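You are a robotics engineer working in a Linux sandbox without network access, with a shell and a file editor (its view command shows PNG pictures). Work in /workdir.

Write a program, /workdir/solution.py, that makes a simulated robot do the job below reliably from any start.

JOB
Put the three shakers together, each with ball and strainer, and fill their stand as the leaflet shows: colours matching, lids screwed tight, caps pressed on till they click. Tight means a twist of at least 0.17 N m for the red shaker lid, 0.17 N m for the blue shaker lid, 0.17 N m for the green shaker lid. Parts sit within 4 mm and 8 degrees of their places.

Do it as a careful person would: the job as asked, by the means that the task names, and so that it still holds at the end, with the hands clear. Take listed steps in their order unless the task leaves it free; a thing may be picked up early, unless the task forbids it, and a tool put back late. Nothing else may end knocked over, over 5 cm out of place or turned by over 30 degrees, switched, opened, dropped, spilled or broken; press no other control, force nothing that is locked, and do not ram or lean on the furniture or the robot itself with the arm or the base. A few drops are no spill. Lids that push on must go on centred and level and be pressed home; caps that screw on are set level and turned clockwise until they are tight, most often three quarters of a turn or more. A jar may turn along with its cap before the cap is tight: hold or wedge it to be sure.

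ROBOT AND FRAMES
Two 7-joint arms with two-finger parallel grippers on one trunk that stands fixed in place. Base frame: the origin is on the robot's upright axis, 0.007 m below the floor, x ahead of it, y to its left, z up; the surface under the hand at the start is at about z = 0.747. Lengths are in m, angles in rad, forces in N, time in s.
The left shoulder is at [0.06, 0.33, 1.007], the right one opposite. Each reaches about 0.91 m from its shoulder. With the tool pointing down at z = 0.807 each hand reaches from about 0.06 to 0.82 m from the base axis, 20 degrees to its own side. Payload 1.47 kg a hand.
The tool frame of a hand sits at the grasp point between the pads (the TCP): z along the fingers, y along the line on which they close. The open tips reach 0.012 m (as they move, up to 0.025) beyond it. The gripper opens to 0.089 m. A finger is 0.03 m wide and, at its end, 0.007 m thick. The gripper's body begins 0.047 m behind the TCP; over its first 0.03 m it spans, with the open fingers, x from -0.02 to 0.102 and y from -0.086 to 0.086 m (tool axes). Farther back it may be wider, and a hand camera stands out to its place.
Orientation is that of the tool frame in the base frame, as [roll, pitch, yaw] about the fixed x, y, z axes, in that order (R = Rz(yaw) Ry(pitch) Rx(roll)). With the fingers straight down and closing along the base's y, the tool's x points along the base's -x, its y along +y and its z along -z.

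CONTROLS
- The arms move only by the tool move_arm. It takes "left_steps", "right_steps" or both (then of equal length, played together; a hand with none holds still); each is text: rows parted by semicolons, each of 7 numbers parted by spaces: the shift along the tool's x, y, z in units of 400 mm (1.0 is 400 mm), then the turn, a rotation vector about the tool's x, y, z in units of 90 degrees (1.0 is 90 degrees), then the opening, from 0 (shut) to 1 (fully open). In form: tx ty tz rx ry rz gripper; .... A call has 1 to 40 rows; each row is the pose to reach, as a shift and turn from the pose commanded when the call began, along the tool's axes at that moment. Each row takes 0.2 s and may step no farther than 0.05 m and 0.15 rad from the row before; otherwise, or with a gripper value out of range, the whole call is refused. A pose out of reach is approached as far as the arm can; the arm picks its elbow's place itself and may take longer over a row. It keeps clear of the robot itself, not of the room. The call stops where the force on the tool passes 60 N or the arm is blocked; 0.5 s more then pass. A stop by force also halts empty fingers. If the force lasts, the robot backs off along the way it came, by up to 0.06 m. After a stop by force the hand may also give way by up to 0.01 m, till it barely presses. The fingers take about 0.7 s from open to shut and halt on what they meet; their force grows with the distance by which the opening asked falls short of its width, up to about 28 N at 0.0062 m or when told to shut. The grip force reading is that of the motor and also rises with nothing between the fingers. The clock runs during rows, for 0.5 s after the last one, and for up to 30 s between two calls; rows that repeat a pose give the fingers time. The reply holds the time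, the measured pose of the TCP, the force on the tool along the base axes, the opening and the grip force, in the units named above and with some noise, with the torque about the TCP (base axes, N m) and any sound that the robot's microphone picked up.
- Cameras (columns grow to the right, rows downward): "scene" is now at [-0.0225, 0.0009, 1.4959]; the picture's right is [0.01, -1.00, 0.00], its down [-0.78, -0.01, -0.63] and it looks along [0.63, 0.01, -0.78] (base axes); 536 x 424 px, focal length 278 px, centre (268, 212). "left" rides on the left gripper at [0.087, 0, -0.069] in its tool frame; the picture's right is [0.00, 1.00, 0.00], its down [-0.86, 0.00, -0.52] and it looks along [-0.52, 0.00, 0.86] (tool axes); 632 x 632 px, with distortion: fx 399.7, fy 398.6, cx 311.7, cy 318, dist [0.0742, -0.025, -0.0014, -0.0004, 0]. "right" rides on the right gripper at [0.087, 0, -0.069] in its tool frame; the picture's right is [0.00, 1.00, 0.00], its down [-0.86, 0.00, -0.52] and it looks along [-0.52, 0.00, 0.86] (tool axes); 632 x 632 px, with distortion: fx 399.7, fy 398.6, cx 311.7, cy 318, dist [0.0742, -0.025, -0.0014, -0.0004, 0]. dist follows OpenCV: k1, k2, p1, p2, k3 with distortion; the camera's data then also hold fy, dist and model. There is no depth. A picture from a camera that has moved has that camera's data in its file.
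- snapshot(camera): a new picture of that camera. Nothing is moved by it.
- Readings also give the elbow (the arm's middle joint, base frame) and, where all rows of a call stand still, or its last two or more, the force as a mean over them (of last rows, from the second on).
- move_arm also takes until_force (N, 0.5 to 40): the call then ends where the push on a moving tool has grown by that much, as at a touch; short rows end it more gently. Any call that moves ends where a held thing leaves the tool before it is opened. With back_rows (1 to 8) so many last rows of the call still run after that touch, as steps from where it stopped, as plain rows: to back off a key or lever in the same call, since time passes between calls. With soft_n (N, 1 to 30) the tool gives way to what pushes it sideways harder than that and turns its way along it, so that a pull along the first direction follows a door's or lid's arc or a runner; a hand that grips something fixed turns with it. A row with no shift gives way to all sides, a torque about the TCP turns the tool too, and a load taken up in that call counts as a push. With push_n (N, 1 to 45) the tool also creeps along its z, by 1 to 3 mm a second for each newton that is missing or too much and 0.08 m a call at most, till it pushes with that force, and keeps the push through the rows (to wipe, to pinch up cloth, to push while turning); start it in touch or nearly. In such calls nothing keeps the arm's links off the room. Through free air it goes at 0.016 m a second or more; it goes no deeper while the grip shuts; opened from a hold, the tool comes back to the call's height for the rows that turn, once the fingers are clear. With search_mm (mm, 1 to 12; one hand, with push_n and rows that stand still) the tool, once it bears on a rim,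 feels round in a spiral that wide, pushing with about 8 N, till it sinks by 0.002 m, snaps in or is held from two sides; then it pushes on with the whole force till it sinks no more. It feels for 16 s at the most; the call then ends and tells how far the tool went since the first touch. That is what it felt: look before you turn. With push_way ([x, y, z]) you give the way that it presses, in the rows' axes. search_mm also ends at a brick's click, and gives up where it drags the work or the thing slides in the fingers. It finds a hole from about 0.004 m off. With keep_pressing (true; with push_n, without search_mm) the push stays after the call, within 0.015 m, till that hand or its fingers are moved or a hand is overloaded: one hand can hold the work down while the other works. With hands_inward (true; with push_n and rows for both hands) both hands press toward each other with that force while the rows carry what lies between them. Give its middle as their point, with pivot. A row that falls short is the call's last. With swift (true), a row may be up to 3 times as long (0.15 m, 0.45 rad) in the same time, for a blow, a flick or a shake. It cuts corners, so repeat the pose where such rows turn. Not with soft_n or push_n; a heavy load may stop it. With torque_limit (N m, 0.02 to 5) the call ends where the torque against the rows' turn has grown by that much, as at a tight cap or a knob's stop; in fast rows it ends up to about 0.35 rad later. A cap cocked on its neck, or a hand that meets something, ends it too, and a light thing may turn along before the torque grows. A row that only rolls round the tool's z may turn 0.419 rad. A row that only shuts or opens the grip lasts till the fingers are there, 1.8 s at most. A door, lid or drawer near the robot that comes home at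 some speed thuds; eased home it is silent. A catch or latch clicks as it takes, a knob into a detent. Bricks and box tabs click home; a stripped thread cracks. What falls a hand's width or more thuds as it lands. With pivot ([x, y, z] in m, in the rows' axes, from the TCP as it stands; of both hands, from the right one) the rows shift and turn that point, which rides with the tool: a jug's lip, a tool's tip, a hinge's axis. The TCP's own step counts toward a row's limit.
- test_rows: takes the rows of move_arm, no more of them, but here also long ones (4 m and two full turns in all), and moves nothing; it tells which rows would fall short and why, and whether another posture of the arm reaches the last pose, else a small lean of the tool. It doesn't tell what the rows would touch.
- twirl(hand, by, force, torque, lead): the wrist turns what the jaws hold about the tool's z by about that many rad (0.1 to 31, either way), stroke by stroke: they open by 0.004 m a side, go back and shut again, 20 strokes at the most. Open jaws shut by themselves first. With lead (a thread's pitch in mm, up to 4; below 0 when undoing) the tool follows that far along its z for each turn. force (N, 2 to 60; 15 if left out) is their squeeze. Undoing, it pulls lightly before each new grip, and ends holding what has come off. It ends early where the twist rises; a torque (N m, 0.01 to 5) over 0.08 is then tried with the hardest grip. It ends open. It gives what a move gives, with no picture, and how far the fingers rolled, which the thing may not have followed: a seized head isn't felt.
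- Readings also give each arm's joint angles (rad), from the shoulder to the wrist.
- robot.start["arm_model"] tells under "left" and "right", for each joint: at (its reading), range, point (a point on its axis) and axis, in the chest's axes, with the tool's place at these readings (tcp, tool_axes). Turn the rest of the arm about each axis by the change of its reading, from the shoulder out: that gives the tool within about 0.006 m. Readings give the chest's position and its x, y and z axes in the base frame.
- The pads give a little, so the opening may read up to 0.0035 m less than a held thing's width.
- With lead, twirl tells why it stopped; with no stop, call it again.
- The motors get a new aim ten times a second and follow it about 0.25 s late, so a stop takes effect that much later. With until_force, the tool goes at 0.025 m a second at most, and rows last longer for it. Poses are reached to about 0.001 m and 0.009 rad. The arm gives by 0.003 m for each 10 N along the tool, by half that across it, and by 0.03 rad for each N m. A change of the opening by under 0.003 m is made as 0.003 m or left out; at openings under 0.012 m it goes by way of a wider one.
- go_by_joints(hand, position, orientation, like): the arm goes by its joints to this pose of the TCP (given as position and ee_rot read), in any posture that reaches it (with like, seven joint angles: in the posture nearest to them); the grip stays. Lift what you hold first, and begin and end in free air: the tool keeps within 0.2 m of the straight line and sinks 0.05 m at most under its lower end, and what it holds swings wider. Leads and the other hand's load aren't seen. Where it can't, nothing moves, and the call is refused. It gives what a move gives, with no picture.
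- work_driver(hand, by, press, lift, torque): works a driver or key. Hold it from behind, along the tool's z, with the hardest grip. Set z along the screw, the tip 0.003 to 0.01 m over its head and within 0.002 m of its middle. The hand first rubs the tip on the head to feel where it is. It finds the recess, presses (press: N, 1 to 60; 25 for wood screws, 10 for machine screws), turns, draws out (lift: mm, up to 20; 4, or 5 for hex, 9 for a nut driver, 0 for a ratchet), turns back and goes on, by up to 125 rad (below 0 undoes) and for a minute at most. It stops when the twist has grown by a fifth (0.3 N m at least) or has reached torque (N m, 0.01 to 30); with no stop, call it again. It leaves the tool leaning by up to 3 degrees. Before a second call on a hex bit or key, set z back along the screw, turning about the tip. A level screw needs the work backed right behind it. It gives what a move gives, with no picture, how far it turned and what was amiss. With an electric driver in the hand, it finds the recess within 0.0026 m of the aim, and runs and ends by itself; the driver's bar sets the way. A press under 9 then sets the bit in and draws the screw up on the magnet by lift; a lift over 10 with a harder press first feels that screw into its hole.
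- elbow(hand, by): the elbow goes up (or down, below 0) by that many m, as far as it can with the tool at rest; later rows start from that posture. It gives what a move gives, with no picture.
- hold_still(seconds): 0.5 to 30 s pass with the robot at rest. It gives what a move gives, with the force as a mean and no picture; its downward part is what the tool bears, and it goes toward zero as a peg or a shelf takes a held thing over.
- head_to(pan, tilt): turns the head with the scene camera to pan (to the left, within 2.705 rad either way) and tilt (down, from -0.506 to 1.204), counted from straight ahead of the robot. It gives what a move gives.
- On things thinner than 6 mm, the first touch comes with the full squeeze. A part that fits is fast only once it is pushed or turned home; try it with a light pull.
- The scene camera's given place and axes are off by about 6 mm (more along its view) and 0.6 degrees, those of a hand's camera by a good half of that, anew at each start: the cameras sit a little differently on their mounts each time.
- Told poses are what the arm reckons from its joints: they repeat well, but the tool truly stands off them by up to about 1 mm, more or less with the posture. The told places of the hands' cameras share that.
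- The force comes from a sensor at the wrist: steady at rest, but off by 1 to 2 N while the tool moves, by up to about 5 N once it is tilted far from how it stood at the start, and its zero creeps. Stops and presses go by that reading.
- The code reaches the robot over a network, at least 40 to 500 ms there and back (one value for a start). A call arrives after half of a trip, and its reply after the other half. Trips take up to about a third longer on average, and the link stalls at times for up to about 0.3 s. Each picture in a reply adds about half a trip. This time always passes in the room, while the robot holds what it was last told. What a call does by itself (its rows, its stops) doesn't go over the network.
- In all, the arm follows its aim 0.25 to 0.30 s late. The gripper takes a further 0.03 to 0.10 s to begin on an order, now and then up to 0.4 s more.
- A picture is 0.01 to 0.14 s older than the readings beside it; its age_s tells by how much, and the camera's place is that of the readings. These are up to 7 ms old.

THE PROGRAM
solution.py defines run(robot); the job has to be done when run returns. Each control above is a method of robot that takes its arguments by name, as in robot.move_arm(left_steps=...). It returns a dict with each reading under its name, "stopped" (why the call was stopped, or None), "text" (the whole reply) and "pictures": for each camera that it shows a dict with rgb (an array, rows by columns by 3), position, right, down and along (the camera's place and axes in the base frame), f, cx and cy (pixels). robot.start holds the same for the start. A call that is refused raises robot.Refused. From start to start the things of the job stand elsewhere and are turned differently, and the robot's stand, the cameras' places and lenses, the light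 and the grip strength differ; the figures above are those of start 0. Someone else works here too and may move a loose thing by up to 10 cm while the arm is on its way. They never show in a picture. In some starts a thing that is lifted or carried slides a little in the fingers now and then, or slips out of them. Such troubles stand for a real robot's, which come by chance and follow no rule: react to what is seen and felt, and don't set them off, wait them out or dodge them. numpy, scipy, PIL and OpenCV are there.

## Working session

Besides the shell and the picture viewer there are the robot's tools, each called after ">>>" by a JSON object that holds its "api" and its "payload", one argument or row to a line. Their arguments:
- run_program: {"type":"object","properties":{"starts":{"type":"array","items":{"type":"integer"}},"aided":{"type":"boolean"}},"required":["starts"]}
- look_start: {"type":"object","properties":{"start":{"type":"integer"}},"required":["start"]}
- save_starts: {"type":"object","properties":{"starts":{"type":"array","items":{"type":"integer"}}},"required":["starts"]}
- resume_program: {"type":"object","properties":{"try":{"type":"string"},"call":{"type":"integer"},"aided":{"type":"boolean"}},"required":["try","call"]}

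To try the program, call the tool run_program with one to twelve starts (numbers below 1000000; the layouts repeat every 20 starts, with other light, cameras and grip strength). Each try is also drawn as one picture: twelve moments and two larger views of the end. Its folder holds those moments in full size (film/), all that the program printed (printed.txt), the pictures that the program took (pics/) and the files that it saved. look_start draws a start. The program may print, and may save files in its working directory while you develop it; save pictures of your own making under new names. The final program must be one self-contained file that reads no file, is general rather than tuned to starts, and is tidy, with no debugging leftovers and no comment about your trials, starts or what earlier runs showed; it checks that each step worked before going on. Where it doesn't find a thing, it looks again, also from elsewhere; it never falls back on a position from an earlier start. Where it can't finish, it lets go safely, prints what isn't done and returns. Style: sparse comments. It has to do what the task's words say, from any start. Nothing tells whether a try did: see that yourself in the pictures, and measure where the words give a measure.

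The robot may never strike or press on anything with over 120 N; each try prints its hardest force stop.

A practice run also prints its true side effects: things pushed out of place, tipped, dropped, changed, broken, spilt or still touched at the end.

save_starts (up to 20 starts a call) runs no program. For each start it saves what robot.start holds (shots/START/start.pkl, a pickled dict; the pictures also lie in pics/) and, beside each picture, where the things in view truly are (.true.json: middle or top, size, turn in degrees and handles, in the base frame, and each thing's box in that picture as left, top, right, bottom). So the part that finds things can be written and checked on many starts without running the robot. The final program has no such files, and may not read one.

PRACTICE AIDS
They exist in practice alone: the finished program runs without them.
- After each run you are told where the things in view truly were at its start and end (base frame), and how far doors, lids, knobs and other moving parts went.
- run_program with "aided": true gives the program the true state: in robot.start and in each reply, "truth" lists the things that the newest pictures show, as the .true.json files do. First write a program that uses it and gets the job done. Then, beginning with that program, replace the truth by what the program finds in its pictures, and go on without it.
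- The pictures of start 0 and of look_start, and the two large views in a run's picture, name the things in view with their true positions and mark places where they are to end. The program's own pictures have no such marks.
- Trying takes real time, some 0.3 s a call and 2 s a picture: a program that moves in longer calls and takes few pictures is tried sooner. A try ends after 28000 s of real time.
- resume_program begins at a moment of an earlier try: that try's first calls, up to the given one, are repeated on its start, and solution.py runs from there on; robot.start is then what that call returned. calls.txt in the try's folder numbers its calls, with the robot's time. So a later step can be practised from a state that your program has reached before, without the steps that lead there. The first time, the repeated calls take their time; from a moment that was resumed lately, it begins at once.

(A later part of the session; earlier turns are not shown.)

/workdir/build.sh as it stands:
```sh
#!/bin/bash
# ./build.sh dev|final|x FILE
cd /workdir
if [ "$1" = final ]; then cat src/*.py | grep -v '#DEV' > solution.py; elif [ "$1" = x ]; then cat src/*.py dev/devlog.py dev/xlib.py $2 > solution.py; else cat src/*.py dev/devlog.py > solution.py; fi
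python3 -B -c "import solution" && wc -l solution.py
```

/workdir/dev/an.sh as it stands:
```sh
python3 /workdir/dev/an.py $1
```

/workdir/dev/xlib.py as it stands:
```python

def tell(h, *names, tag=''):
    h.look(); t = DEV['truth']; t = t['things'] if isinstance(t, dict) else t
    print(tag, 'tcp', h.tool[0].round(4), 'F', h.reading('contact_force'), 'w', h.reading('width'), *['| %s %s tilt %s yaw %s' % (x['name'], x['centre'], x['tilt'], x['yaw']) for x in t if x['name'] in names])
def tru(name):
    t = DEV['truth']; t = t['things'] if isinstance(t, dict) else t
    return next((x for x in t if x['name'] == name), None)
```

>>> {"api": "run_program", "payload": {
  "starts": [119,120,121,122,123,124]
}}

```text
start 119: the program ran to its end; ended at 2025 s after 877 calls; force stops 0; side effects: none; picture: runs/044_start119/film.png
truly, at the start (base frame, m): shaker stand middle [0.651, 0.031, 0.75], turned 176.0 degrees; red shaker cup middle [0.473, 0.202, 0.812], turned 38.0 degrees; whisk ball middle [0.486, -0.066, 0.751], turned 72.0 degrees; strainer middle [0.421, -0.078, 0.745], turned -82.0 degrees; blue shaker cup middle [0.59, 0.339, 0.812], turned 107.0 degrees; whisk ball middle [0.616, 0.209, 0.751], turned 149.0 degrees; strainer middle [0.593, 0.135, 0.745], turned -73.0 degrees; green shaker cup middle [0.567, -0.153, 0.812], turned -16.0 degrees; whisk ball middle [0.367, 0.275, 0.751], turned -42.0 degrees; strainer middle [0.574, -0.271, 0.745], turned 111.0 degrees; whey tub middle [0.33, -0.309, 0.776], turned -103.0 degrees; red shaker lid middle [0.566, -0.512, 0.755], turned -142.0 degrees; red spout cap middle [0.396, -0.328, 0.743], turned 172.0 degrees; blue shaker lid middle [0.338, -0.466, 0.755], turned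 -141.0 degrees; blue spout cap middle [0.4, -0.255, 0.743], turned 44.0 degrees; green shaker lid middle [0.546, -0.386, 0.755], turned 172.0 degrees
truly, at the end (base frame, m): shaker stand middle [0.651, 0.031, 0.75], turned 176.0 degrees; red shaker cup middle [0.786, 0.022, 0.82], turned 30.0 degrees; blue shaker cup middle [0.696, 0.027, 0.82], turned 74.0 degrees; green shaker cup middle [0.607, 0.034, 0.82], turned 3.0 degrees; whey tub middle [0.517, 0.04, 0.784], turned -47.0 degrees; red shaker lid middle [0.786, 0.022, 0.905], turned 123.0 degrees; red spout cap middle [0.786, 0.022, 0.921], turned -153.0 degrees; blue shaker lid middle [0.696, 0.027, 0.905], turned 126.0 degrees; blue spout cap middle [0.696, 0.027, 0.921], turned 165.0 degrees; green shaker lid middle [0.607, 0.034, 0.905], turned 56.0 degrees; green spout cap middle [0.607, 0.034, 0.921], turned 97.0 degrees; address label middle [0.516, 0.528, 0.809], turned -95.0 degrees; label feeder middle [0.542, 0.526, 0.772], turned -95.0 degrees; red tape gun middle [0.454, 0.693, 0.763], turned -3.0 degrees
red cup in the stand: the red cup doesn't go into its place
green shaker's lid: the green lid is not where it was
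tub in the stand: the tub slipped out of the fingers
All three shakers and the tub are in the stand.

start 120: the program ran to its end; ended at 1337 s after 583 calls; force stops 0; side effects: none; picture: runs/044_start120/film.png
truly, at the start (base frame, m): shaker stand middle [0.689, 0.073, 0.763], turned -86.0 degrees; red shaker cup middle [0.552, 0.211, 0.825], turned -177.0 degrees; whisk ball middle [0.418, 0.065, 0.764], turned -177.0 degrees; strainer middle [0.722, 0.318, 0.758], turned -22.0 degrees; blue shaker cup middle [0.818, 0.325, 0.825], turned -105.0 degrees; whisk ball middle [0.575, 0.378, 0.764], turned -67.0 degrees; strainer middle [0.532, 0.041, 0.758], turned 55.0 degrees; green shaker cup middle [0.473, 0.303, 0.825], turned 118.0 degrees; whisk ball middle [0.582, 0.312, 0.764], turned -44.0 degrees; strainer middle [0.435, -0.085, 0.758], turned 115.0 degrees; whey tub middle [0.444, -0.249, 0.789], turned 81.0 degrees; red shaker lid middle [0.713, -0.326, 0.768], turned -92.0 degrees; red spout cap middle [0.614, -0.29, 0.756], turned 102.0 degrees; blue shaker lid middle [0.618, -0.373, 0.768], turned -117.0 degrees; blue spout cap middle [0.593, -0.075, 0.756], turned 61.0 degrees; green shaker lid middle [0.686, -0.223, 0.768], turned -121.0 degrees
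truly, at the end (base frame, m): shaker stand middle [0.689, 0.073, 0.763], turned -86.0 degrees; red shaker cup middle [0.679, 0.207, 0.833], turned 139.0 degrees; blue shaker cup middle [0.686, 0.117, 0.833], turned -141.0 degrees; green shaker cup middle [0.693, 0.028, 0.833], turned 79.0 degrees; whey tub middle [0.7, -0.062, 0.797], turned 104.0 degrees; red shaker lid middle [0.679, 0.207, 0.918], turned 46.0 degrees; red spout cap middle [0.679, 0.207, 0.934], turned 160.0 degrees; blue shaker lid middle [0.686, 0.117, 0.918], turned 105.0 degrees; blue spout cap middle [0.686, 0.117, 0.934], turned 80.0 degrees; green shaker lid middle [0.693, 0.028, 0.918], turned 34.0 degrees; green spout cap middle [0.693, 0.028, 0.934], turned 119.0 degrees; address label middle [0.493, 0.652, 0.822], turned -87.0 degrees; label feeder middle [0.519, 0.654, 0.785], turned -87.0 degrees
All three shakers and the tub are in the stand.

start 121: the program ran to its end; ended at 1538 s after 626 calls; force stops 0; side effects: none; picture: runs/044_start121/film.png
truly, at the start (base frame, m): shaker stand middle [0.68, 0.202, 0.763], turned -85.0 degrees; red shaker cup middle [0.838, 0.462, 0.825], turned -74.0 degrees; whisk ball middle [0.405, 0.518, 0.764], turned 106.0 degrees; strainer middle [0.531, 0.358, 0.758], turned -170.0 degrees; blue shaker cup middle [0.67, 0.507, 0.825], turned -139.0 degrees; whisk ball middle [0.546, 0.555, 0.764], turned 178.0 degrees; strainer middle [0.495, 0.15, 0.758], turned -171.0 degrees; green shaker cup middle [0.48, 0.501, 0.825], turned -80.0 degrees; whisk ball middle [0.451, 0.207, 0.764], turned -77.0 degrees; strainer middle [0.826, 0.287, 0.758], turned 30.0 degrees; whey tub middle [0.446, 0.296, 0.789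], turned -158.0 degrees; red shaker lid middle [0.59, -0.159, 0.768], turned 178.0 degrees; red spout cap middle [0.486, -0.216, 0.756], turned -134.0 degrees; blue shaker lid middle [0.491, -0.082, 0.768], turned 165.0 degrees; blue spout cap middle [0.534, 0.007, 0.756], turned -23.0 degrees; green shaker lid middle [0.633, -0.068, 0.768], turned 9.0 degrees
truly, at the end (base frame, m): shaker stand middle [0.68, 0.202, 0.763], turned -85.0 degrees; red shaker cup middle [0.669, 0.336, 0.833], turned -100.0 degrees; blue shaker cup middle [0.677, 0.247, 0.833], turned 149.0 degrees; green shaker cup middle [0.685, 0.158, 0.833], turned -158.0 degrees; whey tub middle [0.692, 0.067, 0.797], turned 133.0 degrees; red shaker lid middle [0.669, 0.336, 0.918], turned 2.0 degrees; red spout cap middle [0.669, 0.336, 0.934], turned -73.0 degrees; blue shaker lid middle [0.677, 0.247, 0.918], turned -57.0 degrees; blue spout cap middle [0.677, 0.247, 0.934], turned 4.0 degrees; green shaker lid middle [0.685, 0.158, 0.918], turned 179.0 degrees; green spout cap middle [0.685, 0.158, 0.934], turned -45.0 degrees; cable sheave middle [0.551, -0.534, 0.756], turned -85.0 degrees
All three shakers and the tub are in the stand.

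start 122: the program ran to its end; ended at 1892 s after 852 calls; force stops 0; side effects: none; picture: runs/044_start122/film.png
truly, at the start (base frame, m): shaker stand middle [0.703, 0.083, 0.764], turned -90.0 degrees; red shaker cup middle [0.522, 0.328, 0.826], turned -76.0 degrees; whisk ball middle [0.561, 0.257, 0.765], turned 176.0 degrees; strainer middle [0.701, 0.385, 0.759], turned 158.0 degrees; blue shaker cup middle [0.851, 0.171, 0.826], turned -158.0 degrees; whisk ball middle [0.509, 0.406, 0.765], turned 119.0 degrees; strainer middle [0.577, 0.008, 0.759], turned -115.0 degrees; green shaker cup middle [0.615, 0.331, 0.826], turned 16.0 degrees; whisk ball middle [0.829, 0.302, 0.765], turned 18.0 degrees; strainer middle [0.469, -0.048, 0.759], turned -99.0 degrees; whey tub middle [0.516, -0.28, 0.79], turned -105.0 degrees; red shaker lid middle [0.707, -0.282, 0.769], turned 35.0 degrees; red spout cap middle [0.437, -0.218, 0.757], turned -110.0 degrees; blue shaker lid middle [0.568, 0.119, 0.769], turned -10.0 degrees; blue spout cap middle [0.581, -0.156, 0.757], turned 36.0 degrees; green shaker lid middle [0.704, -0.171, 0.769], turned -153.0 degrees
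truly, at the end (base frame, m): shaker stand middle [0.703, 0.083, 0.764], turned -90.0 degrees; red shaker cup middle [0.702, 0.218, 0.834], turned -109.0 degrees; blue shaker cup middle [0.703, 0.128, 0.834], turned -177.0 degrees; green shaker cup middle [0.704, 0.039, 0.834], turned -78.0 degrees; whey tub middle [0.704, -0.052, 0.798], turned -137.0 degrees; red shaker lid middle [0.702, 0.218, 0.919], turned -113.0 degrees; red spout cap middle [0.702, 0.218, 0.935], turned -41.0 degrees; blue shaker lid middle [0.703, 0.128, 0.919], turned 97.0 degrees; blue spout cap middle [0.703, 0.128, 0.935], turned 74.0 degrees; green shaker lid middle [0.704, 0.039, 0.919], turned -26.0 degrees; green spout cap middle [0.704, 0.039, 0.935], turned -118.0 degrees; cable sheave middle [0.514, -0.64, 0.757], turned -90.0 degrees; address label middle [0.557, 0.705, 0.823], turned -90.0 degrees
red shaker's ball: the ball is not where it was
tub in the stand: the tub slipped out of the fingers
tub upright: the tub slipped out of the fingers
tub upright: the tub slipped out of the fingers
All three shakers and the tub are in the stand.

start 123: the program ran to its end; ended at 1377 s after 577 calls; force stops 0; side effects: none; picture: runs/044_start123/film.png
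truly, at the start (base frame, m): shaker stand middle [0.686, -0.045, 0.75], turned -87.0 degrees; red shaker cup middle [0.84, 0.342, 0.812], turned -95.0 degrees; whisk ball middle [0.522, 0.288, 0.751], turned 88.0 degrees; strainer middle [0.585, -0.078, 0.745], turned -53.0 degrees; blue shaker cup middle [0.663, 0.353, 0.812], turned 108.0 degrees; whisk ball middle [0.461, 0.099, 0.751], turned 93.0 degrees; strainer middle [0.553, 0.221, 0.745], turned -178.0 degrees; green shaker cup middle [0.641, 0.226, 0.812], turned -70.0 degrees; whisk ball middle [0.404, 0.157, 0.751], turned 144.0 degrees; strainer middle [0.565, 0.133, 0.745], turned 158.0 degrees; whey tub middle [0.555, 0.041, 0.776], turned -130.0 degrees; red shaker lid middle [0.692, -0.409, 0.755], turned 31.0 degrees; red spout cap middle [0.523, -0.113, 0.743], turned 29.0 degrees; blue shaker lid middle [0.583, -0.326, 0.755], turned 36.0 degrees; blue spout cap middle [0.524, -0.402, 0.743], turned 1.0 degrees; green shaker lid middle [0.571, -0.227, 0.755], turned 177.0 degrees
truly, at the end (base frame, m): shaker stand middle [0.687, -0.045, 0.75], turned -87.0 degrees; red shaker cup middle [0.68, 0.089, 0.82], turned -135.0 degrees; blue shaker cup middle [0.684, -0.001, 0.82], turned 49.0 degrees; green shaker cup middle [0.689, -0.09, 0.82], turned -138.0 degrees; whey tub middle [0.694, -0.18, 0.784], turned -119.0 degrees; red shaker lid middle [0.68, 0.089, 0.905], turned -120.0 degrees; red spout cap middle [0.68, 0.089, 0.921], turned 51.0 degrees; blue shaker lid middle [0.684, -0.001, 0.905], turned -57.0 degrees; blue spout cap middle [0.684, -0.001, 0.921], turned -19.0 degrees; green shaker lid middle [0.689, -0.09, 0.905], turned 24.0 degrees; green spout cap middle [0.689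, -0.09, 0.921], turned 169.0 degrees; address label middle [0.491, 0.567, 0.809], turned -86.0 degrees; label feeder middle [0.517, 0.569, 0.772], turned -86.0 degrees; red tape gun middle [0.403, 0.72, 0.763], turned 6.0 degrees
All three shakers and the tub are in the stand.

start 124: the program ran to its end; ended at 1340 s after 589 calls; force stops 0; side effects: none; picture: runs/044_start124/film.png
truly, at the start (base frame, m): shaker stand middle [0.743, 0.136, 0.762], turned -96.0 degrees; red shaker cup middle [0.542, 0.298, 0.824], turned -86.0 degrees; whisk ball middle [0.772, 0.46, 0.764], turned -122.0 degrees; strainer middle [0.623, 0.43, 0.757], turned 43.0 degrees; blue shaker cup middle [0.619, 0.106, 0.824], turned 95.0 degrees; whisk ball middle [0.639, 0.351, 0.764], turned -168.0 degrees; strainer middle [0.493, 0.002, 0.757], turned -34.0 degrees; green shaker cup middle [0.685, 0.522, 0.824], turned -101.0 degrees; whisk ball middle [0.805, 0.376, 0.764], turned 64.0 degrees; strainer middle [0.58, 0.188, 0.757], turned 57.0 degrees; whey tub middle [0.497, -0.249, 0.788], turned 145.0 degrees; red shaker lid middle [0.711, -0.126, 0.767], turned 74.0 degrees; red spout cap middle [0.547, 0.113, 0.756], turned 36.0 degrees; blue shaker lid middle [0.495, -0.1, 0.767], turned -51.0 degrees; blue spout cap middle [0.633, -0.273, 0.756], turned 115.0 degrees; green shaker lid middle [0.605, -0.119, 0.767], turned 142.0 degrees
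truly, at the end (base frame, m): shaker stand middle [0.743, 0.135, 0.762], turned -96.0 degrees; red shaker cup middle [0.758, 0.269, 0.832], turned -95.0 degrees; blue shaker cup middle [0.748, 0.18, 0.832], turned 89.0 degrees; green shaker cup middle [0.739, 0.09, 0.832], turned -152.0 degrees; whey tub middle [0.728, 0.002, 0.796], turned 161.0 degrees; red shaker lid middle [0.758, 0.269, 0.917], turned -16.0 degrees; red spout cap middle [0.758, 0.269, 0.934], turned 43.0 degrees; blue shaker lid middle [0.748, 0.18, 0.917], turned 89.0 degrees; blue spout cap middle [0.748, 0.18, 0.934], turned 171.0 degrees; green shaker lid middle [0.739, 0.09, 0.917], turned -64.0 degrees; green spout cap middle [0.739, 0.09, 0.934], turned 143.0 degrees; cable sheave middle [0.503, -0.603, 0.755], turned -94.0 degrees
All three shakers and the tub are in the stand.
```

View /workdir/runs/044_start122/film.png

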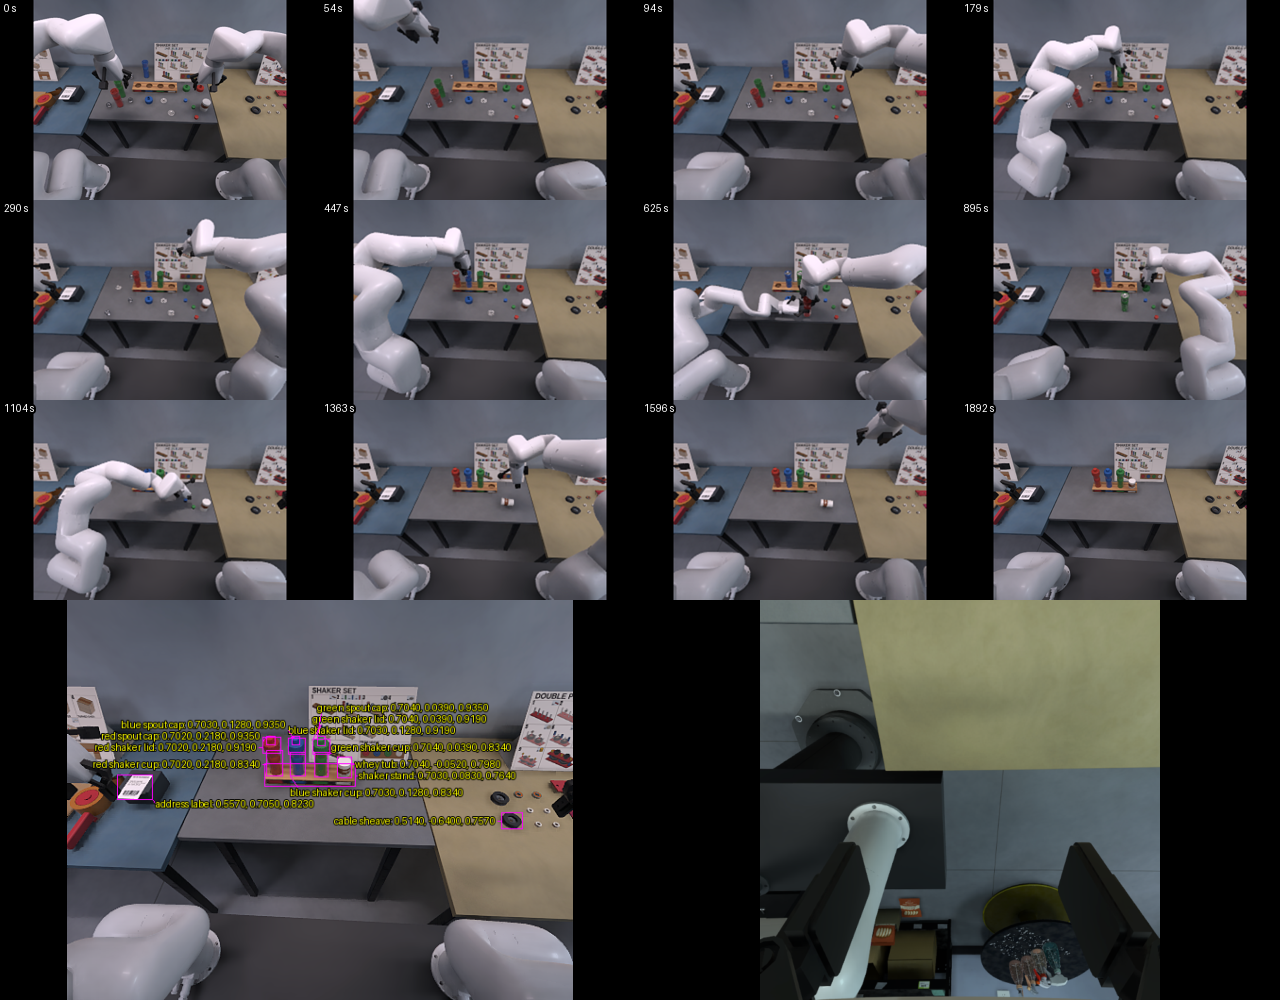

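```bash
cd /workdir; cp solution.py dev/final_044.py; ./build.sh dev; cat dev/devlog.py; cat dev/an.py
```

```text
1719 solution.py


# ---- development aids
import pickle, time, traceback
DEV = dict(views=[], truth=None, job=None, out=None, lines=[], calls=0)
def dlog(s):
    DEV['lines'].append(s)
    if DEV['job']:
        with open('log.txt', 'a') as f: f.write(s + '\n')
def flat(t): return dict(vars(t), contents=(1,) * len(t.contents))
def mm(v): return '(' + ' '.join('%.1f' % (1000 * x) for x in v) + ')'
def dev_true(thing):
    t = DEV['truth'] or []
    t = t['things'] if isinstance(t, dict) else t
    key = {'shaker': 'cup', 'capped shaker': 'cup', 'loose shaker': 'cup'}.get(thing.kind, thing.kind)
    mid = thing.at(0.0775) if key == 'cup' else thing.middle
    c = [x for x in t if x['name'].endswith(key) and (thing.colour not in COLOURS or x['name'].startswith(thing.colour))]
    if not c: return ''
    x = min(c, key=lambda x: np.linalg.norm(x['centre'] - mid))
    return ' err%s tt%s' % (mm(mid - x['centre']), x['tilt'])
def dev_seen(views, thing, seen, share):
    LOG.append((thing, share, seen))
    if len(views) == 1:
        dlog('   #%d seen %s d%s lean%.1f q%.2f%s' % (DEV['calls'], thing, mm(seen.foot - thing.foot), np.degrees(seen.lean), share, dev_true(seen)))
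        DEV['views'][-1]['fits'].append(('seen', flat(thing)))
    elif share < 0.6 or gap(seen.foot, thing.foot) > 0.003:
        dlog('   #%d stock %s d%s q%.2f' % (DEV['calls'], thing, mm(seen.foot - thing.foot), share))
def dev_held(hand, thing, seen, share, tag='   held'):
    A = turn(UP * hand.pose.yaw)
    dlog('%s #%d %s d%s lean%.1f q%.2f%s' % (tag, DEV['calls'], thing, mm((seen.foot - thing.foot) @ A), np.degrees(seen.lean), share, dev_true(seen)))
    DEV['views'][-1]['fits'].append((tag.strip(), flat(thing)))
def dev_say(hand, s, force=False):
    dlog('%s |#%d %.0fs%s%s' % (s, DEV['calls'], hand.link.reply['time_s'], ' F%s T%s' % (hand.reading('contact_force').round(0).tolist(), hand.reading('torque').round(2).tolist()) if force else '', hand.heard))
class Spy:
    def __init__(s, robot): s.robot = robot
    def __getattr__(s, k):
        f = getattr(s.robot, k)
        if k in ('start', 'Refused'): return f
        def g(**kw):
            r = f(**kw); DEV['calls'] += 1
            hp = [l for l in r['text'].split('\n') if l.startswith('hardest press')]
            if hp and hp != DEV.get('hp'): DEV['hp'] = hp; print('PRESS', hp[0][-6:])
            if k == 'snapshot':
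                DEV['truth'] = r.get('truth'); j = DEV['job']; h = {h.name: h for h in j.hands}.get(kw['camera'])
                if h: DEV['views'].append(dict(call=DEV['calls'], hand=h.name, tool=h.tool, width=float(h.reading('width')), truth=r.get('truth'), fits=[], things=[flat(t) for t in j.table.things if t], floor=j.table.floor))
            elif 'heard' in r['text'] or (r['stopped'] and not ({'until_force', 'torque_limit'} & set(kw))) or 'out of reach' in r['text'] or 'blocked' in r['text']:
                dlog('   ! #%d %s' % (DEV['calls'], [l[:150] for l in r['text'].split('\n') if not l.startswith(('left_', 'right_', 'time_s', 'chest', 'head ', 'left joints', 'right joints', 'truth', 'stops so', 'hardest press', 'strokes', 'fingers rolled'))]))
            return r
        return g
def dev_start(job): DEV['job'] = job
_run, _print = run, print
def print(*a): _print(*a); dlog('>> #%d ' % DEV['calls'] + ' '.join(map(str, a)))
def run(robot):
    t0 = time.process_time()
    try: _run(Spy(robot))
    except Exception as e:
        dlog(traceback.format_exc()); _print('CRASH', repr(e))
    j = DEV['job']; dlog('cpu %.0f' % (time.process_time() - t0))
    pickle.dump(dict(views=DEV['views'], area=j.table.area, cams={h.name: vars(h.camera) for h in j.hands}), open('dev.pkl', 'wb'))
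def dev_found(thing, rated, roughly):
    if roughly or not DEV['job'] or DEV['job'].table.area is None: return
    rated = sorted(rated, key=lambda h: -h[0]); b = rated[0][1] if rated else None
    alt = [r for r in rated if r[1].axes[:, 2] @ b.axes[:, 2] < .9 or gap(r[1].foot, b.foot) > .05][:1]
    dlog('   #%d found %s ' % (DEV['calls'], thing) + ' | '.join('%.2f %s l%.2f y%.1f' % (s, t.middle.round(3), t.lean, np.arctan2(t.axes[1, 2], t.axes[0, 2])) for s, t in rated[:1] + alt))
import sys,glob,re
for f in sorted(glob.glob(f'/workdir/runs/{sys.argv[1]}_*/log.txt')):
    out=[];last='';prev=''
    for l in open(f):
        l=l.rstrip(); s=l.strip()
        if '->' in l or l.startswith('stand up'): last=re.sub(r' +',' ',l.split('|')[0]); prev=''; continue
        bad=False
        if s.startswith('>>') and 'All three' not in s: bad=True
        if s.startswith('!') and not re.search(r"torque asked|\['heard: snap'|blocked",s) and not(last.startswith('ball') and s.endswith("['heard: thud']")): bad=True
        if m:=re.match(r'set above (\S+)',s):
            v=float(m[1]); bad=abs(v)>3 and not last.startswith('ball') or v>3
        if m:=re.search(r'seen (.*) d\((\S+) (\S+) (\S+)\) lean(\S+) q(\S+)',s):
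            bad=(float(m[6])<.45 and not ('strainer' in m[1] and float(m[6])<.45 and prev.count('seen')==2)) or (max(abs(float(m[2])),abs(float(m[3])))>7) or float(m[5])>4
        if 'stock' in s and float(s.split('q')[-1])<.42: bad=True
        if s.startswith('cpu'): out.append(s)
        prev+=s
        if bad:
            if last and (not out or last not in out): out.append(last)
            out.append('    '+s[:150])
    print('==',f.split('/')[-2]); print('\n'.join(out))
```

```bash
cd /workdir && wc -l solution.py dev/final_044.py && ls runs | tail -3
```

```text
  1719 solution.py
  1637 dev/final_044.py
  3356 total
044_start122
044_start123
044_start124
```

>>> {"api": "run_program", "payload": {
  "starts": [119,122,125,126,127,128]
}}

```text
start 119: the program ran to its end; ended at 1418 s after 610 calls; force stops 0; side effects: none; picture: runs/045_start119/film.png
truly, at the start (base frame, m): shaker stand middle [0.651, 0.031, 0.75], turned 176.0 degrees; red shaker cup middle [0.473, 0.202, 0.812], turned 38.0 degrees; whisk ball middle [0.486, -0.066, 0.751], turned 72.0 degrees; strainer middle [0.421, -0.078, 0.745], turned -82.0 degrees; blue shaker cup middle [0.59, 0.339, 0.812], turned 107.0 degrees; whisk ball middle [0.616, 0.209, 0.751], turned 149.0 degrees; strainer middle [0.593, 0.135, 0.745], turned -73.0 degrees; green shaker cup middle [0.567, -0.153, 0.812], turned -16.0 degrees; whisk ball middle [0.367, 0.275, 0.751], turned -42.0 degrees; strainer middle [0.574, -0.271, 0.745], turned 111.0 degrees; whey tub middle [0.33, -0.309, 0.776], turned -103.0 degrees; red shaker lid middle [0.566, -0.512, 0.755], turned -142.0 degrees; red spout cap middle [0.396, -0.328, 0.743], turned 172.0 degrees; blue shaker lid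 middle [0.338, -0.466, 0.755], turned -141.0 degrees; blue spout cap middle [0.4, -0.255, 0.743], turned 44.0 degrees; green shaker lid middle [0.546, -0.386, 0.755], turned 172.0 degrees
truly, at the end (base frame, m): shaker stand middle [0.651, 0.031, 0.75], turned 176.0 degrees; red shaker cup middle [0.787, 0.022, 0.82], turned 30.0 degrees; blue shaker cup middle [0.696, 0.028, 0.82], turned 76.0 degrees; green shaker cup middle [0.607, 0.034, 0.82], turned 5.0 degrees; whey tub middle [0.518, 0.04, 0.784], turned 57.0 degrees; red shaker lid middle [0.787, 0.022, 0.905], turned 124.0 degrees; red spout cap middle [0.787, 0.022, 0.921], turned -153.0 degrees; blue shaker lid middle [0.696, 0.028, 0.905], turned 122.0 degrees; blue spout cap middle [0.696, 0.028, 0.921], turned 168.0 degrees; green shaker lid middle [0.607, 0.034, 0.905], turned 52.0 degrees; green spout cap middle [0.607, 0.034, 0.921], turned 96.0 degrees; address label middle [0.516, 0.528, 0.809], turned -95.0 degrees; label feeder middle [0.542, 0.526, 0.772], turned -95.0 degrees; red tape gun middle [0.454, 0.693, 0.763], turned -3.0 degrees
All three shakers and the tub are in the stand.

start 122: the program ran to its end; ended at 505 s after 217 calls; force stops 0; side effects: sk ball1 on the floor; picture: runs/045_start122/film.png
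truly, at the start (base frame, m): shaker stand middle [0.703, 0.083, 0.764], turned -90.0 degrees; red shaker cup middle [0.522, 0.328, 0.826], turned -76.0 degrees; whisk ball middle [0.561, 0.257, 0.765], turned 176.0 degrees; strainer middle [0.701, 0.385, 0.759], turned 158.0 degrees; blue shaker cup middle [0.851, 0.171, 0.826], turned -158.0 degrees; whisk ball middle [0.509, 0.406, 0.765], turned 119.0 degrees; strainer middle [0.577, 0.008, 0.759], turned -115.0 degrees; green shaker cup middle [0.615, 0.331, 0.826], turned 16.0 degrees; whisk ball middle [0.829, 0.302, 0.765], turned 18.0 degrees; strainer middle [0.469, -0.048, 0.759], turned -99.0 degrees; whey tub middle [0.516, -0.28, 0.79], turned -105.0 degrees; red shaker lid middle [0.707, -0.282, 0.769], turned 35.0 degrees; red spout cap middle [0.437, -0.218, 0.757], turned -110.0 degrees; blue shaker lid middle [0.568, 0.119, 0.769], turned -10.0 degrees; blue spout cap middle [0.581, -0.156, 0.757], turned 36.0 degrees; green shaker lid middle [0.704, -0.171, 0.769], turned -153.0 degrees
truly, at the end (base frame, m): shaker stand middle [0.703, 0.083, 0.764], turned -90.0 degrees; red shaker cup middle [0.522, 0.328, 0.826], turned -76.0 degrees; whisk ball middle [0.561, 0.257, 0.765], turned 176.0 degrees; strainer middle [0.702, 0.386, 0.759], turned 159.0 degrees; blue shaker cup middle [0.702, 0.128, 0.834], turned -164.0 degrees; strainer middle [0.577, 0.008, 0.759], turned -115.0 degrees; green shaker cup middle [0.545, 0.384, 0.773], turned 25.0 degrees; whisk ball middle [0.829, 0.302, 0.765], turned 18.0 degrees; strainer middle [0.469, -0.048, 0.759], turned -99.0 degrees; whey tub middle [0.516, -0.28, 0.79], turned -105.0 degrees; red shaker lid middle [0.707, -0.282, 0.769],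 turned 35.0 degrees; red spout cap middle [0.437, -0.218, 0.757], turned -110.0 degrees; blue shaker lid middle [0.568, 0.119, 0.769], turned -10.0 degrees; blue spout cap middle [0.581, -0.156, 0.757], turned 36.0 degrees; green shaker lid middle [0.704, -0.171, 0.769], turned -153.0 degrees; green spout cap middle [0.522, -0.209, 0.757], turned 135.0 degrees
green cup in the stand: the green cup slipped out of the fingers
the ball is not to be seen; looking again
the ball is not to be seen; looking again
the ball is not to be seen; looking again
Stopped because not every part could be found. Not done: green cup upright, green cup in the stand, red cup in the stand, red shaker's ball, blue shaker's ball, green shaker's ball, red shaker's strainer, blue shaker's strainer, green shaker's strainer, red shaker's lid, red lid tight, red shaker in the stand, blue shaker's lid, blue lid tight, green shaker's lid, green lid tight, green shaker in the stand, red shaker's cap, red cap clicked, blue shaker's cap, blue cap clicked, green shaker's cap, green cap clicked, tub in the stand.

start 125: the program ran to its end; ended at 1490 s after 638 calls; force stops 0; side effects: none; picture: runs/045_start125/film.png
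truly, at the start (base frame, m): shaker stand middle [0.695, -0.055, 0.76], turned -91.0 degrees; red shaker cup middle [0.84, 0.035, 0.821], turned -50.0 degrees; whisk ball middle [0.446, 0.091, 0.761], turned 89.0 degrees; strainer middle [0.57, -0.139, 0.754], turned 35.0 degrees; blue shaker cup middle [0.541, 0.11, 0.821], turned -40.0 degrees; whisk ball middle [0.659, 0.25, 0.761], turned -135.0 degrees; strainer middle [0.575, 0.25, 0.754], turned 74.0 degrees; green shaker cup middle [0.647, 0.335, 0.821], turned -6.0 degrees; whisk ball middle [0.452, 0.294, 0.761], turned 79.0 degrees; strainer middle [0.491, -0.219, 0.754], turned -173.0 degrees; whey tub middle [0.529, -0.043, 0.786], turned 118.0 degrees; red shaker lid middle [0.66, -0.427, 0.765], turned -35.0 degrees; red spout cap middle [0.471, -0.149, 0.753], turned 12.0 degrees; blue shaker lid middle [0.544, -0.311, 0.765], turned -35.0 degrees; blue spout cap middle [0.482, -0.439, 0.753], turned -157.0 degrees; green shaker lid middle [0.66, -0.305, 0.765], turned 152.0 degrees
truly, at the end (base frame, m): shaker stand middle [0.695, -0.055, 0.76], turned -91.0 degrees; red shaker cup middle [0.697, 0.08, 0.829], turned -69.0 degrees; blue shaker cup middle [0.697, -0.009, 0.829], turned -51.0 degrees; green shaker cup middle [0.696, -0.1, 0.829], turned -47.0 degrees; whey tub middle [0.694, -0.191, 0.794], turned 122.0 degrees; red shaker lid middle [0.697, 0.08, 0.915], turned 171.0 degrees; red spout cap middle [0.697, 0.08, 0.931], turned 28.0 degrees; blue shaker lid middle [0.697, -0.009, 0.915], turned 168.0 degrees; blue spout cap middle [0.697, -0.009, 0.931], turned -115.0 degrees; green shaker lid middle [0.696, -0.1, 0.915], turned -28.0 degrees; green spout cap middle [0.696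, -0.1, 0.931], turned -75.0 degrees; address label middle [0.564, 0.57, 0.819], turned -91.0 degrees; label feeder middle [0.59, 0.57, 0.781], turned -91.0 degrees
blue shaker's lid: the blue lid is not where it was
All three shakers and the tub are in the stand.

start 126: the program ran to its end; ended at 2090 s after 948 calls; force stops 0; side effects: none; picture: runs/045_start126/film.png
truly, at the start (base frame, m): shaker stand middle [0.708, 0.04, 0.747], turned -88.0 degrees; red shaker cup middle [0.554, 0.255, 0.808], turned 16.0 degrees; whisk ball middle [0.618, 0.437, 0.748], turned -3.0 degrees; strainer middle [0.39, 0.286, 0.741], turned 55.0 degrees; blue shaker cup middle [0.551, 0.176, 0.808], turned -86.0 degrees; whisk ball middle [0.517, 0.371, 0.748], turned -106.0 degrees; strainer middle [0.777, 0.266, 0.741], turned 91.0 degrees; green shaker cup middle [0.646, 0.345, 0.808], turned 78.0 degrees; whisk ball middle [0.856, 0.204, 0.748], turned -70.0 degrees; strainer middle [0.527, 0.062, 0.741], turned -13.0 degrees; whey tub middle [0.562, -0.141, 0.773], turned 90.0 degrees; red shaker lid middle [0.684, -0.372, 0.752], turned -174.0 degrees; red spout cap middle [0.598, 0.041, 0.74], turned 71.0 degrees; blue shaker lid middle [0.479, -0.104, 0.752], turned -178.0 degrees; blue spout cap middle [0.593, -0.318, 0.74], turned -33.0 degrees; green shaker lid middle [0.505, -0.318, 0.752], turned 59.0 degrees
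truly, at the end (base frame, m): shaker stand middle [0.708, 0.04, 0.747], turned -88.0 degrees; red shaker cup middle [0.703, 0.175, 0.816], turned 66.0 degrees; blue shaker cup middle [0.707, 0.086, 0.816], turned -126.0 degrees; green shaker cup middle [0.711, -0.006, 0.816], turned 37.0 degrees; whey tub middle [0.714, -0.095, 0.781], turned 100.0 degrees; red shaker lid middle [0.703, 0.175, 0.902], turned 40.0 degrees; red spout cap middle [0.703, 0.175, 0.918], turned 121.0 degrees; blue shaker lid middle [0.707, 0.086, 0.902], turned -15.0 degrees; blue spout cap middle [0.707, 0.086, 0.918], turned 10.0 degrees; green shaker lid middle [0.711, -0.006, 0.902], turned -86.0 degrees; green spout cap middle [0.711, -0.006, 0.918], turned 145.0 degrees; address label middle [0.514, 0.639, 0.806], turned -87.0 degrees; label feeder middle [0.54, 0.64, 0.768], turned -87.0 degrees
green shaker's strainer: the strainer is not where it was
green shaker's cap: the green cap slipped out of the fingers
All three shakers and the tub are in the stand.

start 127: the program ran to its end; ended at 1517 s after 681 calls; force stops 0; side effects: none; picture: runs/045_start127/film.png
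truly, at the start (base frame, m): shaker stand middle [0.734, 0.118, 0.758], turned -87.0 degrees; red shaker cup middle [0.637, 0.041, 0.82], turned -172.0 degrees; whisk ball middle [0.571, 0.362, 0.759], turned 85.0 degrees; strainer middle [0.628, 0.149, 0.753], turned 110.0 degrees; blue shaker cup middle [0.655, 0.349, 0.82], turned -176.0 degrees; whisk ball middle [0.5, 0.242, 0.759], turned 100.0 degrees; strainer middle [0.529, 0.108, 0.753], turned -7.0 degrees; green shaker cup middle [0.647, 0.46, 0.82], turned 152.0 degrees; whisk ball middle [0.495, 0.346, 0.759], turned 90.0 degrees; strainer middle [0.484, -0.026, 0.753], turned -73.0 degrees; whey tub middle [0.616, -0.038, 0.784], turned 15.0 degrees; red shaker lid middle [0.645, -0.252, 0.763], turned -153.0 degrees; red spout cap middle [0.477, 0.043, 0.751], turned -80.0 degrees; blue shaker lid middle [0.588, -0.131, 0.763], turned 15.0 degrees; blue spout cap middle [0.444, -0.208, 0.751], turned 94.0 degrees; green shaker lid middle [0.73, -0.138, 0.763], turned -109.0 degrees
truly, at the end (base frame, m): shaker stand middle [0.734, 0.118, 0.758], turned -87.0 degrees; red shaker cup middle [0.729, 0.253, 0.828], turned 156.0 degrees; blue shaker cup middle [0.732, 0.163, 0.828], turned 179.0 degrees; green shaker cup middle [0.737, 0.074, 0.828], turned 63.0 degrees; whey tub middle [0.741, -0.017, 0.792], turned 23.0 degrees; red shaker lid middle [0.729, 0.253, 0.913], turned 26.0 degrees; red spout cap middle [0.729, 0.253, 0.929], turned -52.0 degrees; blue shaker lid middle [0.732, 0.163, 0.913], turned -47.0 degrees; blue spout cap middle [0.732, 0.163, 0.929], turned 145.0 degrees; green shaker lid middle [0.737, 0.074, 0.913], turned 19.0 degrees; green spout cap middle [0.737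, 0.074, 0.929], turned -115.0 degrees; address label middle [0.533, 0.716, 0.817], turned -86.0 degrees
blue shaker's ball: the ball slipped out of the fingers
green shaker's lid: the green lid is not where it was
All three shakers and the tub are in the stand.

start 128: the program ran to its end; ended at 1292 s after 569 calls; force stops 0; side effects: none; picture: runs/045_start128/film.png
truly, at the start (base frame, m): shaker stand middle [0.627, -0.135, 0.766], turned -96.0 degrees; red shaker cup middle [0.512, -0.022, 0.827], turned 96.0 degrees; whisk ball middle [0.818, 0.129, 0.767], turned -167.0 degrees; strainer middle [0.516, 0.073, 0.76], turned -83.0 degrees; blue shaker cup middle [0.512, 0.163, 0.827], turned -148.0 degrees; whisk ball middle [0.426, 0.074, 0.767], turned 25.0 degrees; strainer middle [0.385, -0.128, 0.76], turned -50.0 degrees; green shaker cup middle [0.59, 0.246, 0.827], turned -176.0 degrees; whisk ball middle [0.763, 0.053, 0.767], turned -62.0 degrees; strainer middle [0.406, -0.232, 0.76], turned 63.0 degrees; whey tub middle [0.505, -0.102, 0.792], turned 78.0 degrees; red shaker lid middle [0.457, -0.537, 0.771], turned 4.0 degrees; red spout cap middle [0.568, -0.478, 0.759], turned 39.0 degrees; blue shaker lid middle [0.495, -0.362, 0.771], turned -24.0 degrees; blue spout cap middle [0.32, -0.345, 0.759], turned 156.0 degrees; green shaker lid middle [0.602, -0.395, 0.771], turned 96.0 degrees
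truly, at the end (base frame, m): shaker stand middle [0.627, -0.135, 0.766], turned -96.0 degrees; red shaker cup middle [0.642, 0.0, 0.835], turned 79.0 degrees; blue shaker cup middle [0.632, -0.09, 0.835], turned 173.0 degrees; green shaker cup middle [0.623, -0.179, 0.835], turned 157.0 degrees; whey tub middle [0.613, -0.269, 0.8], turned 57.0 degrees; red shaker lid middle [0.642, 0.0, 0.921], turned -121.0 degrees; red spout cap middle [0.642, 0.0, 0.937], turned 84.0 degrees; blue shaker lid middle [0.632, -0.09, 0.921], turned -170.0 degrees; blue spout cap middle [0.632, -0.09, 0.937], turned -178.0 degrees; green shaker lid middle [0.623, -0.179, 0.921], turned -69.0 degrees; green spout cap middle [0.623, -0.179, 0.937], turned -121.0 degrees; address label middle [0.523, 0.525, 0.825], turned -95.0 degrees; label feeder middle [0.549, 0.523, 0.787], turned -95.0 degrees; red tape gun middle [0.462, 0.691, 0.779], turned -3.0 degrees
All three shakers and the tub are in the stand.
```

```bash
cd /workdir; dev/an.sh 045 | cut -c1-200; sed -n 1,30p runs/045_start122/log.txt | cut -c1-200; grep PRESS runs/045_start122/printed.txt
```

```text
== 045_start119
cpu 33
== 045_start122
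green cup [0.615 0.331] -> stand [0.703 0.039] left t0.2 y0.0 -0.8 
    ! #75 ['heard: thud', 'stopped in row 5 (left hand): the held thing left the tool; the commanded pose is now the measured one']
    >> #75 green cup in the stand: the green cup slipped out of the fingers
    ! #76 ['heard: thud, thud']
    ! #77 ['heard: thud']
    #125 stock ball d(-3.0 12.0 0.0) q0.05
    >> #125 the ball is not to be seen; looking again
    #171 stock ball d(0.0 0.0 0.0) q0.00
    >> #171 the ball is not to be seen; looking again
    #217 stock ball d(0.0 0.0 0.0) q0.00
    >> #217 the ball is not to be seen; looking again
    >> #217 Stopped because not every part could be found. Not done: green cup upright, green cup in the stand, red cup in the stand, red shaker's ball, b
cpu 67
== 045_start125
red lid [ 0.659 -0.428] -> red cup [0.461 0.04 ] right t0.0 y-0.2 0.7 
    set above 5.3 |#237 517s
    set above 6.6 |#243 529s
blue lid [ 0.544 -0.311] -> blue cup [0.46 0.04] right t0.0 y0.0 0.7 
    #316 seen blue lid d(-2.3 -1.8 0.0) lean0.0 q0.07
    >> #316 blue shaker's lid: the blue lid is not where it was
    #364 stock blue lid d(0.0 0.0 0.0) q0.00
cpu 48
== 045_start126
ball [0.851 0.202] -> green cup [ 0.71 -0.005] left t0.6 y-0.8 -0.5 
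    #127 seen ball d(8.0 2.0 0.0) lean0.0 q0.72
strainer [0.527 0.061] -> green cup [ 0.71 -0.006] right t0.4 y0.7 0.5 
    #175 seen strainer d(-0.2 -0.1 -0.1) lean0.0 q0.07
    >> #175 green shaker's strainer: the strainer is not where it was
    #224 stock strainer d(-0.2 -0.3 0.3) q0.01
green cap [ 0.476 -0.012] -> green shaker [ 0.71 -0.006] right t0.4 y0.7 0.5 
    ! #538 ['stopped in row 5 (right hand): the held thing left the tool; the commanded pose is now the measured one']
    >> #538 green shaker's cap: the green cap slipped out of the fingers
stand up green cap [0.567 0.076 0.742] lean 3.08 left t-0.25 y-1.1 
    #592 seen green cap d(0.4 -1.0 -0.0) lean176.5 q0.75
    #594 seen green cap d(1.0 -1.4 -0.0) lean176.5 q0.67
    #596 seen green cap d(1.8 -1.9 -0.0) lean176.5 q0.70
    ! arm room 0.053 [ 0.545  0.768  0.108  2.478  0.017 -1.204 -0.086] |#600 1323s
stand up green cap [ 0.506 -0.005 0.746] lean 1.60 right t-0.25 y-0.6 
    #655 seen green cap d(0.5 0.4 -0.0) lean91.4 q0.98
    #657 seen green cap d(0.6 -0.3 -0.0) lean91.4 q0.80
    #659 seen green cap d(1.9 -0.4 -0.0) lean91.4 q0.73
stand up green cap [ 0.508 -0.006 0.746] lean 1.60 left t1.0 y-0.7 
    #667 seen green cap d(-1.3 1.2 -0.0) lean91.4 q0.68
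    #669 seen green cap d(0.4 0.1 -0.0) lean91.4 q0.85
    #671 seen green cap d(0.5 0.9 -0.0) lean91.4 q0.89
stand up green cap [ 0.498 -0.002 0.742] lean 3.12 left t-0.25 y-0.0 
    #732 seen green cap d(0.5 -0.4 -0.0) lean178.6 q0.69
    #734 seen green cap d(0.4 0.2 -0.0) lean178.6 q0.68
    #736 seen green cap d(0.6 0.8 -0.0) lean178.6 q0.63
    ! arm room 0.057 [ 0.572  0.754  0.086  2.484  0.021 -1.199 -0.065] |#740 1636s
stand up green cap [0.508 0. 0.746] lean 1.56 right t-0.25 y-0.6 
    #795 seen green cap d(-0.0 0.9 -0.0) lean89.5 q0.97
    #797 seen green cap d(1.1 -0.5 -0.0) lean89.5 q0.82
    #799 seen green cap d(1.3 -0.1 -0.0) lean89.5 q0.76
    ! arm room 0.058 [ 0.689  0.757 -0.052  2.485 -0.01  -1.206  0.035] |#804 1781s
cpu 98
== 045_start127
ball [0.496 0.347] -> blue cup [0.733 0.164] left t0.2 y0.0 -0.2 
    ! #120 ['heard: thud', 'stopped in row 10 (left hand): the held thing left the tool; the commanded pose is now the measured one']
    >> #120 blue shaker's ball: the ball slipped out of the fingers
green lid [ 0.731 -0.138] -> green cup [ 0.5 -0.021] right t0.2 y0.3 0.6 
    #419 seen green lid d(-0.7 0.1 0.0) lean0.0 q0.01
    >> #419 green shaker's lid: the green lid is not where it was
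    #466 stock green lid d(7.0 -9.8 -0.1) q0.02
cpu 56
== 045_start128
cpu 32
   #51 stock red cup d(-2.0 -4.7 -0.3) q0.88
   #51 stock blue cup d(-5.1 0.1 0.8) q0.80
   #51 stock green cup d(-2.7 -4.8 -0.2) q0.87
blue cup [0.85  0.171] -> stand [0.702 0.128] left t0.6 y-0.2 -0.3 |#51 111s
   #54 seen blue cup d(0.5 0.4 -0.2) lean0.0 q0.91
   #56 seen blue cup d(0.0 -0.1 -0.0) lean0.0 q0.91
   #58 seen blue cup d(0.4 -0.0 0.4) lean0.0 q0.96
   held #61 blue cup d(-0.1 0.0 -0.3) lean0.1 q0.82
   #61 seen stand d(0.5 0.3 -0.0) lean0.0 q0.99
   set above 0.8 |#64 157s
   #67 seen blue cup d(-3.0 -0.0 0.1) lean1.0 q0.83
green cup [0.615 0.331] -> stand [0.703 0.039] left t0.2 y0.0 -0.8 |#67 160s
   #69 seen green cup d(0.3 -0.1 0.7) lean0.0 q0.90
   #71 seen green cup d(-0.1 0.1 -0.2) lean0.0 q0.95
   #73 seen green cup d(0.7 -0.1 0.3) lean0.0 q0.70
   ! #75 ['heard: thud', 'stopped in row 5 (left hand): the held thing left the tool; the commanded pose is now the measured one']
>> #75 green cup in the stand: the green cup slipped out of the fingers
   ! #76 ['heard: thud, thud']
   ! #77 ['heard: thud']
   #125 stock ball d(-1.0 -1.7 0.0) q0.52
   #125 stock ball d(-3.0 12.0 0.0) q0.05
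   #125 stock ball d(2.5 1.0 0.0) q0.47
   #125 found green cup 85.65 [0.545 0.385 0.772] l1.57 y2.1 | 47.50 [0.544 0.385 0.772] l1.61 y-1.1
   #125 found ball 
>> #125 the ball is not to be seen; looking again
   #171 stock ball d(1.0 0.0 0.0) q0.55
   #171 stock ball d(0.0 0.0 0.0) q0.00
   #171 stock ball d(0.5 0.5 0.0) q0.51
   #171 found ball 
>> #171 the ball is not to be seen; looking again
```

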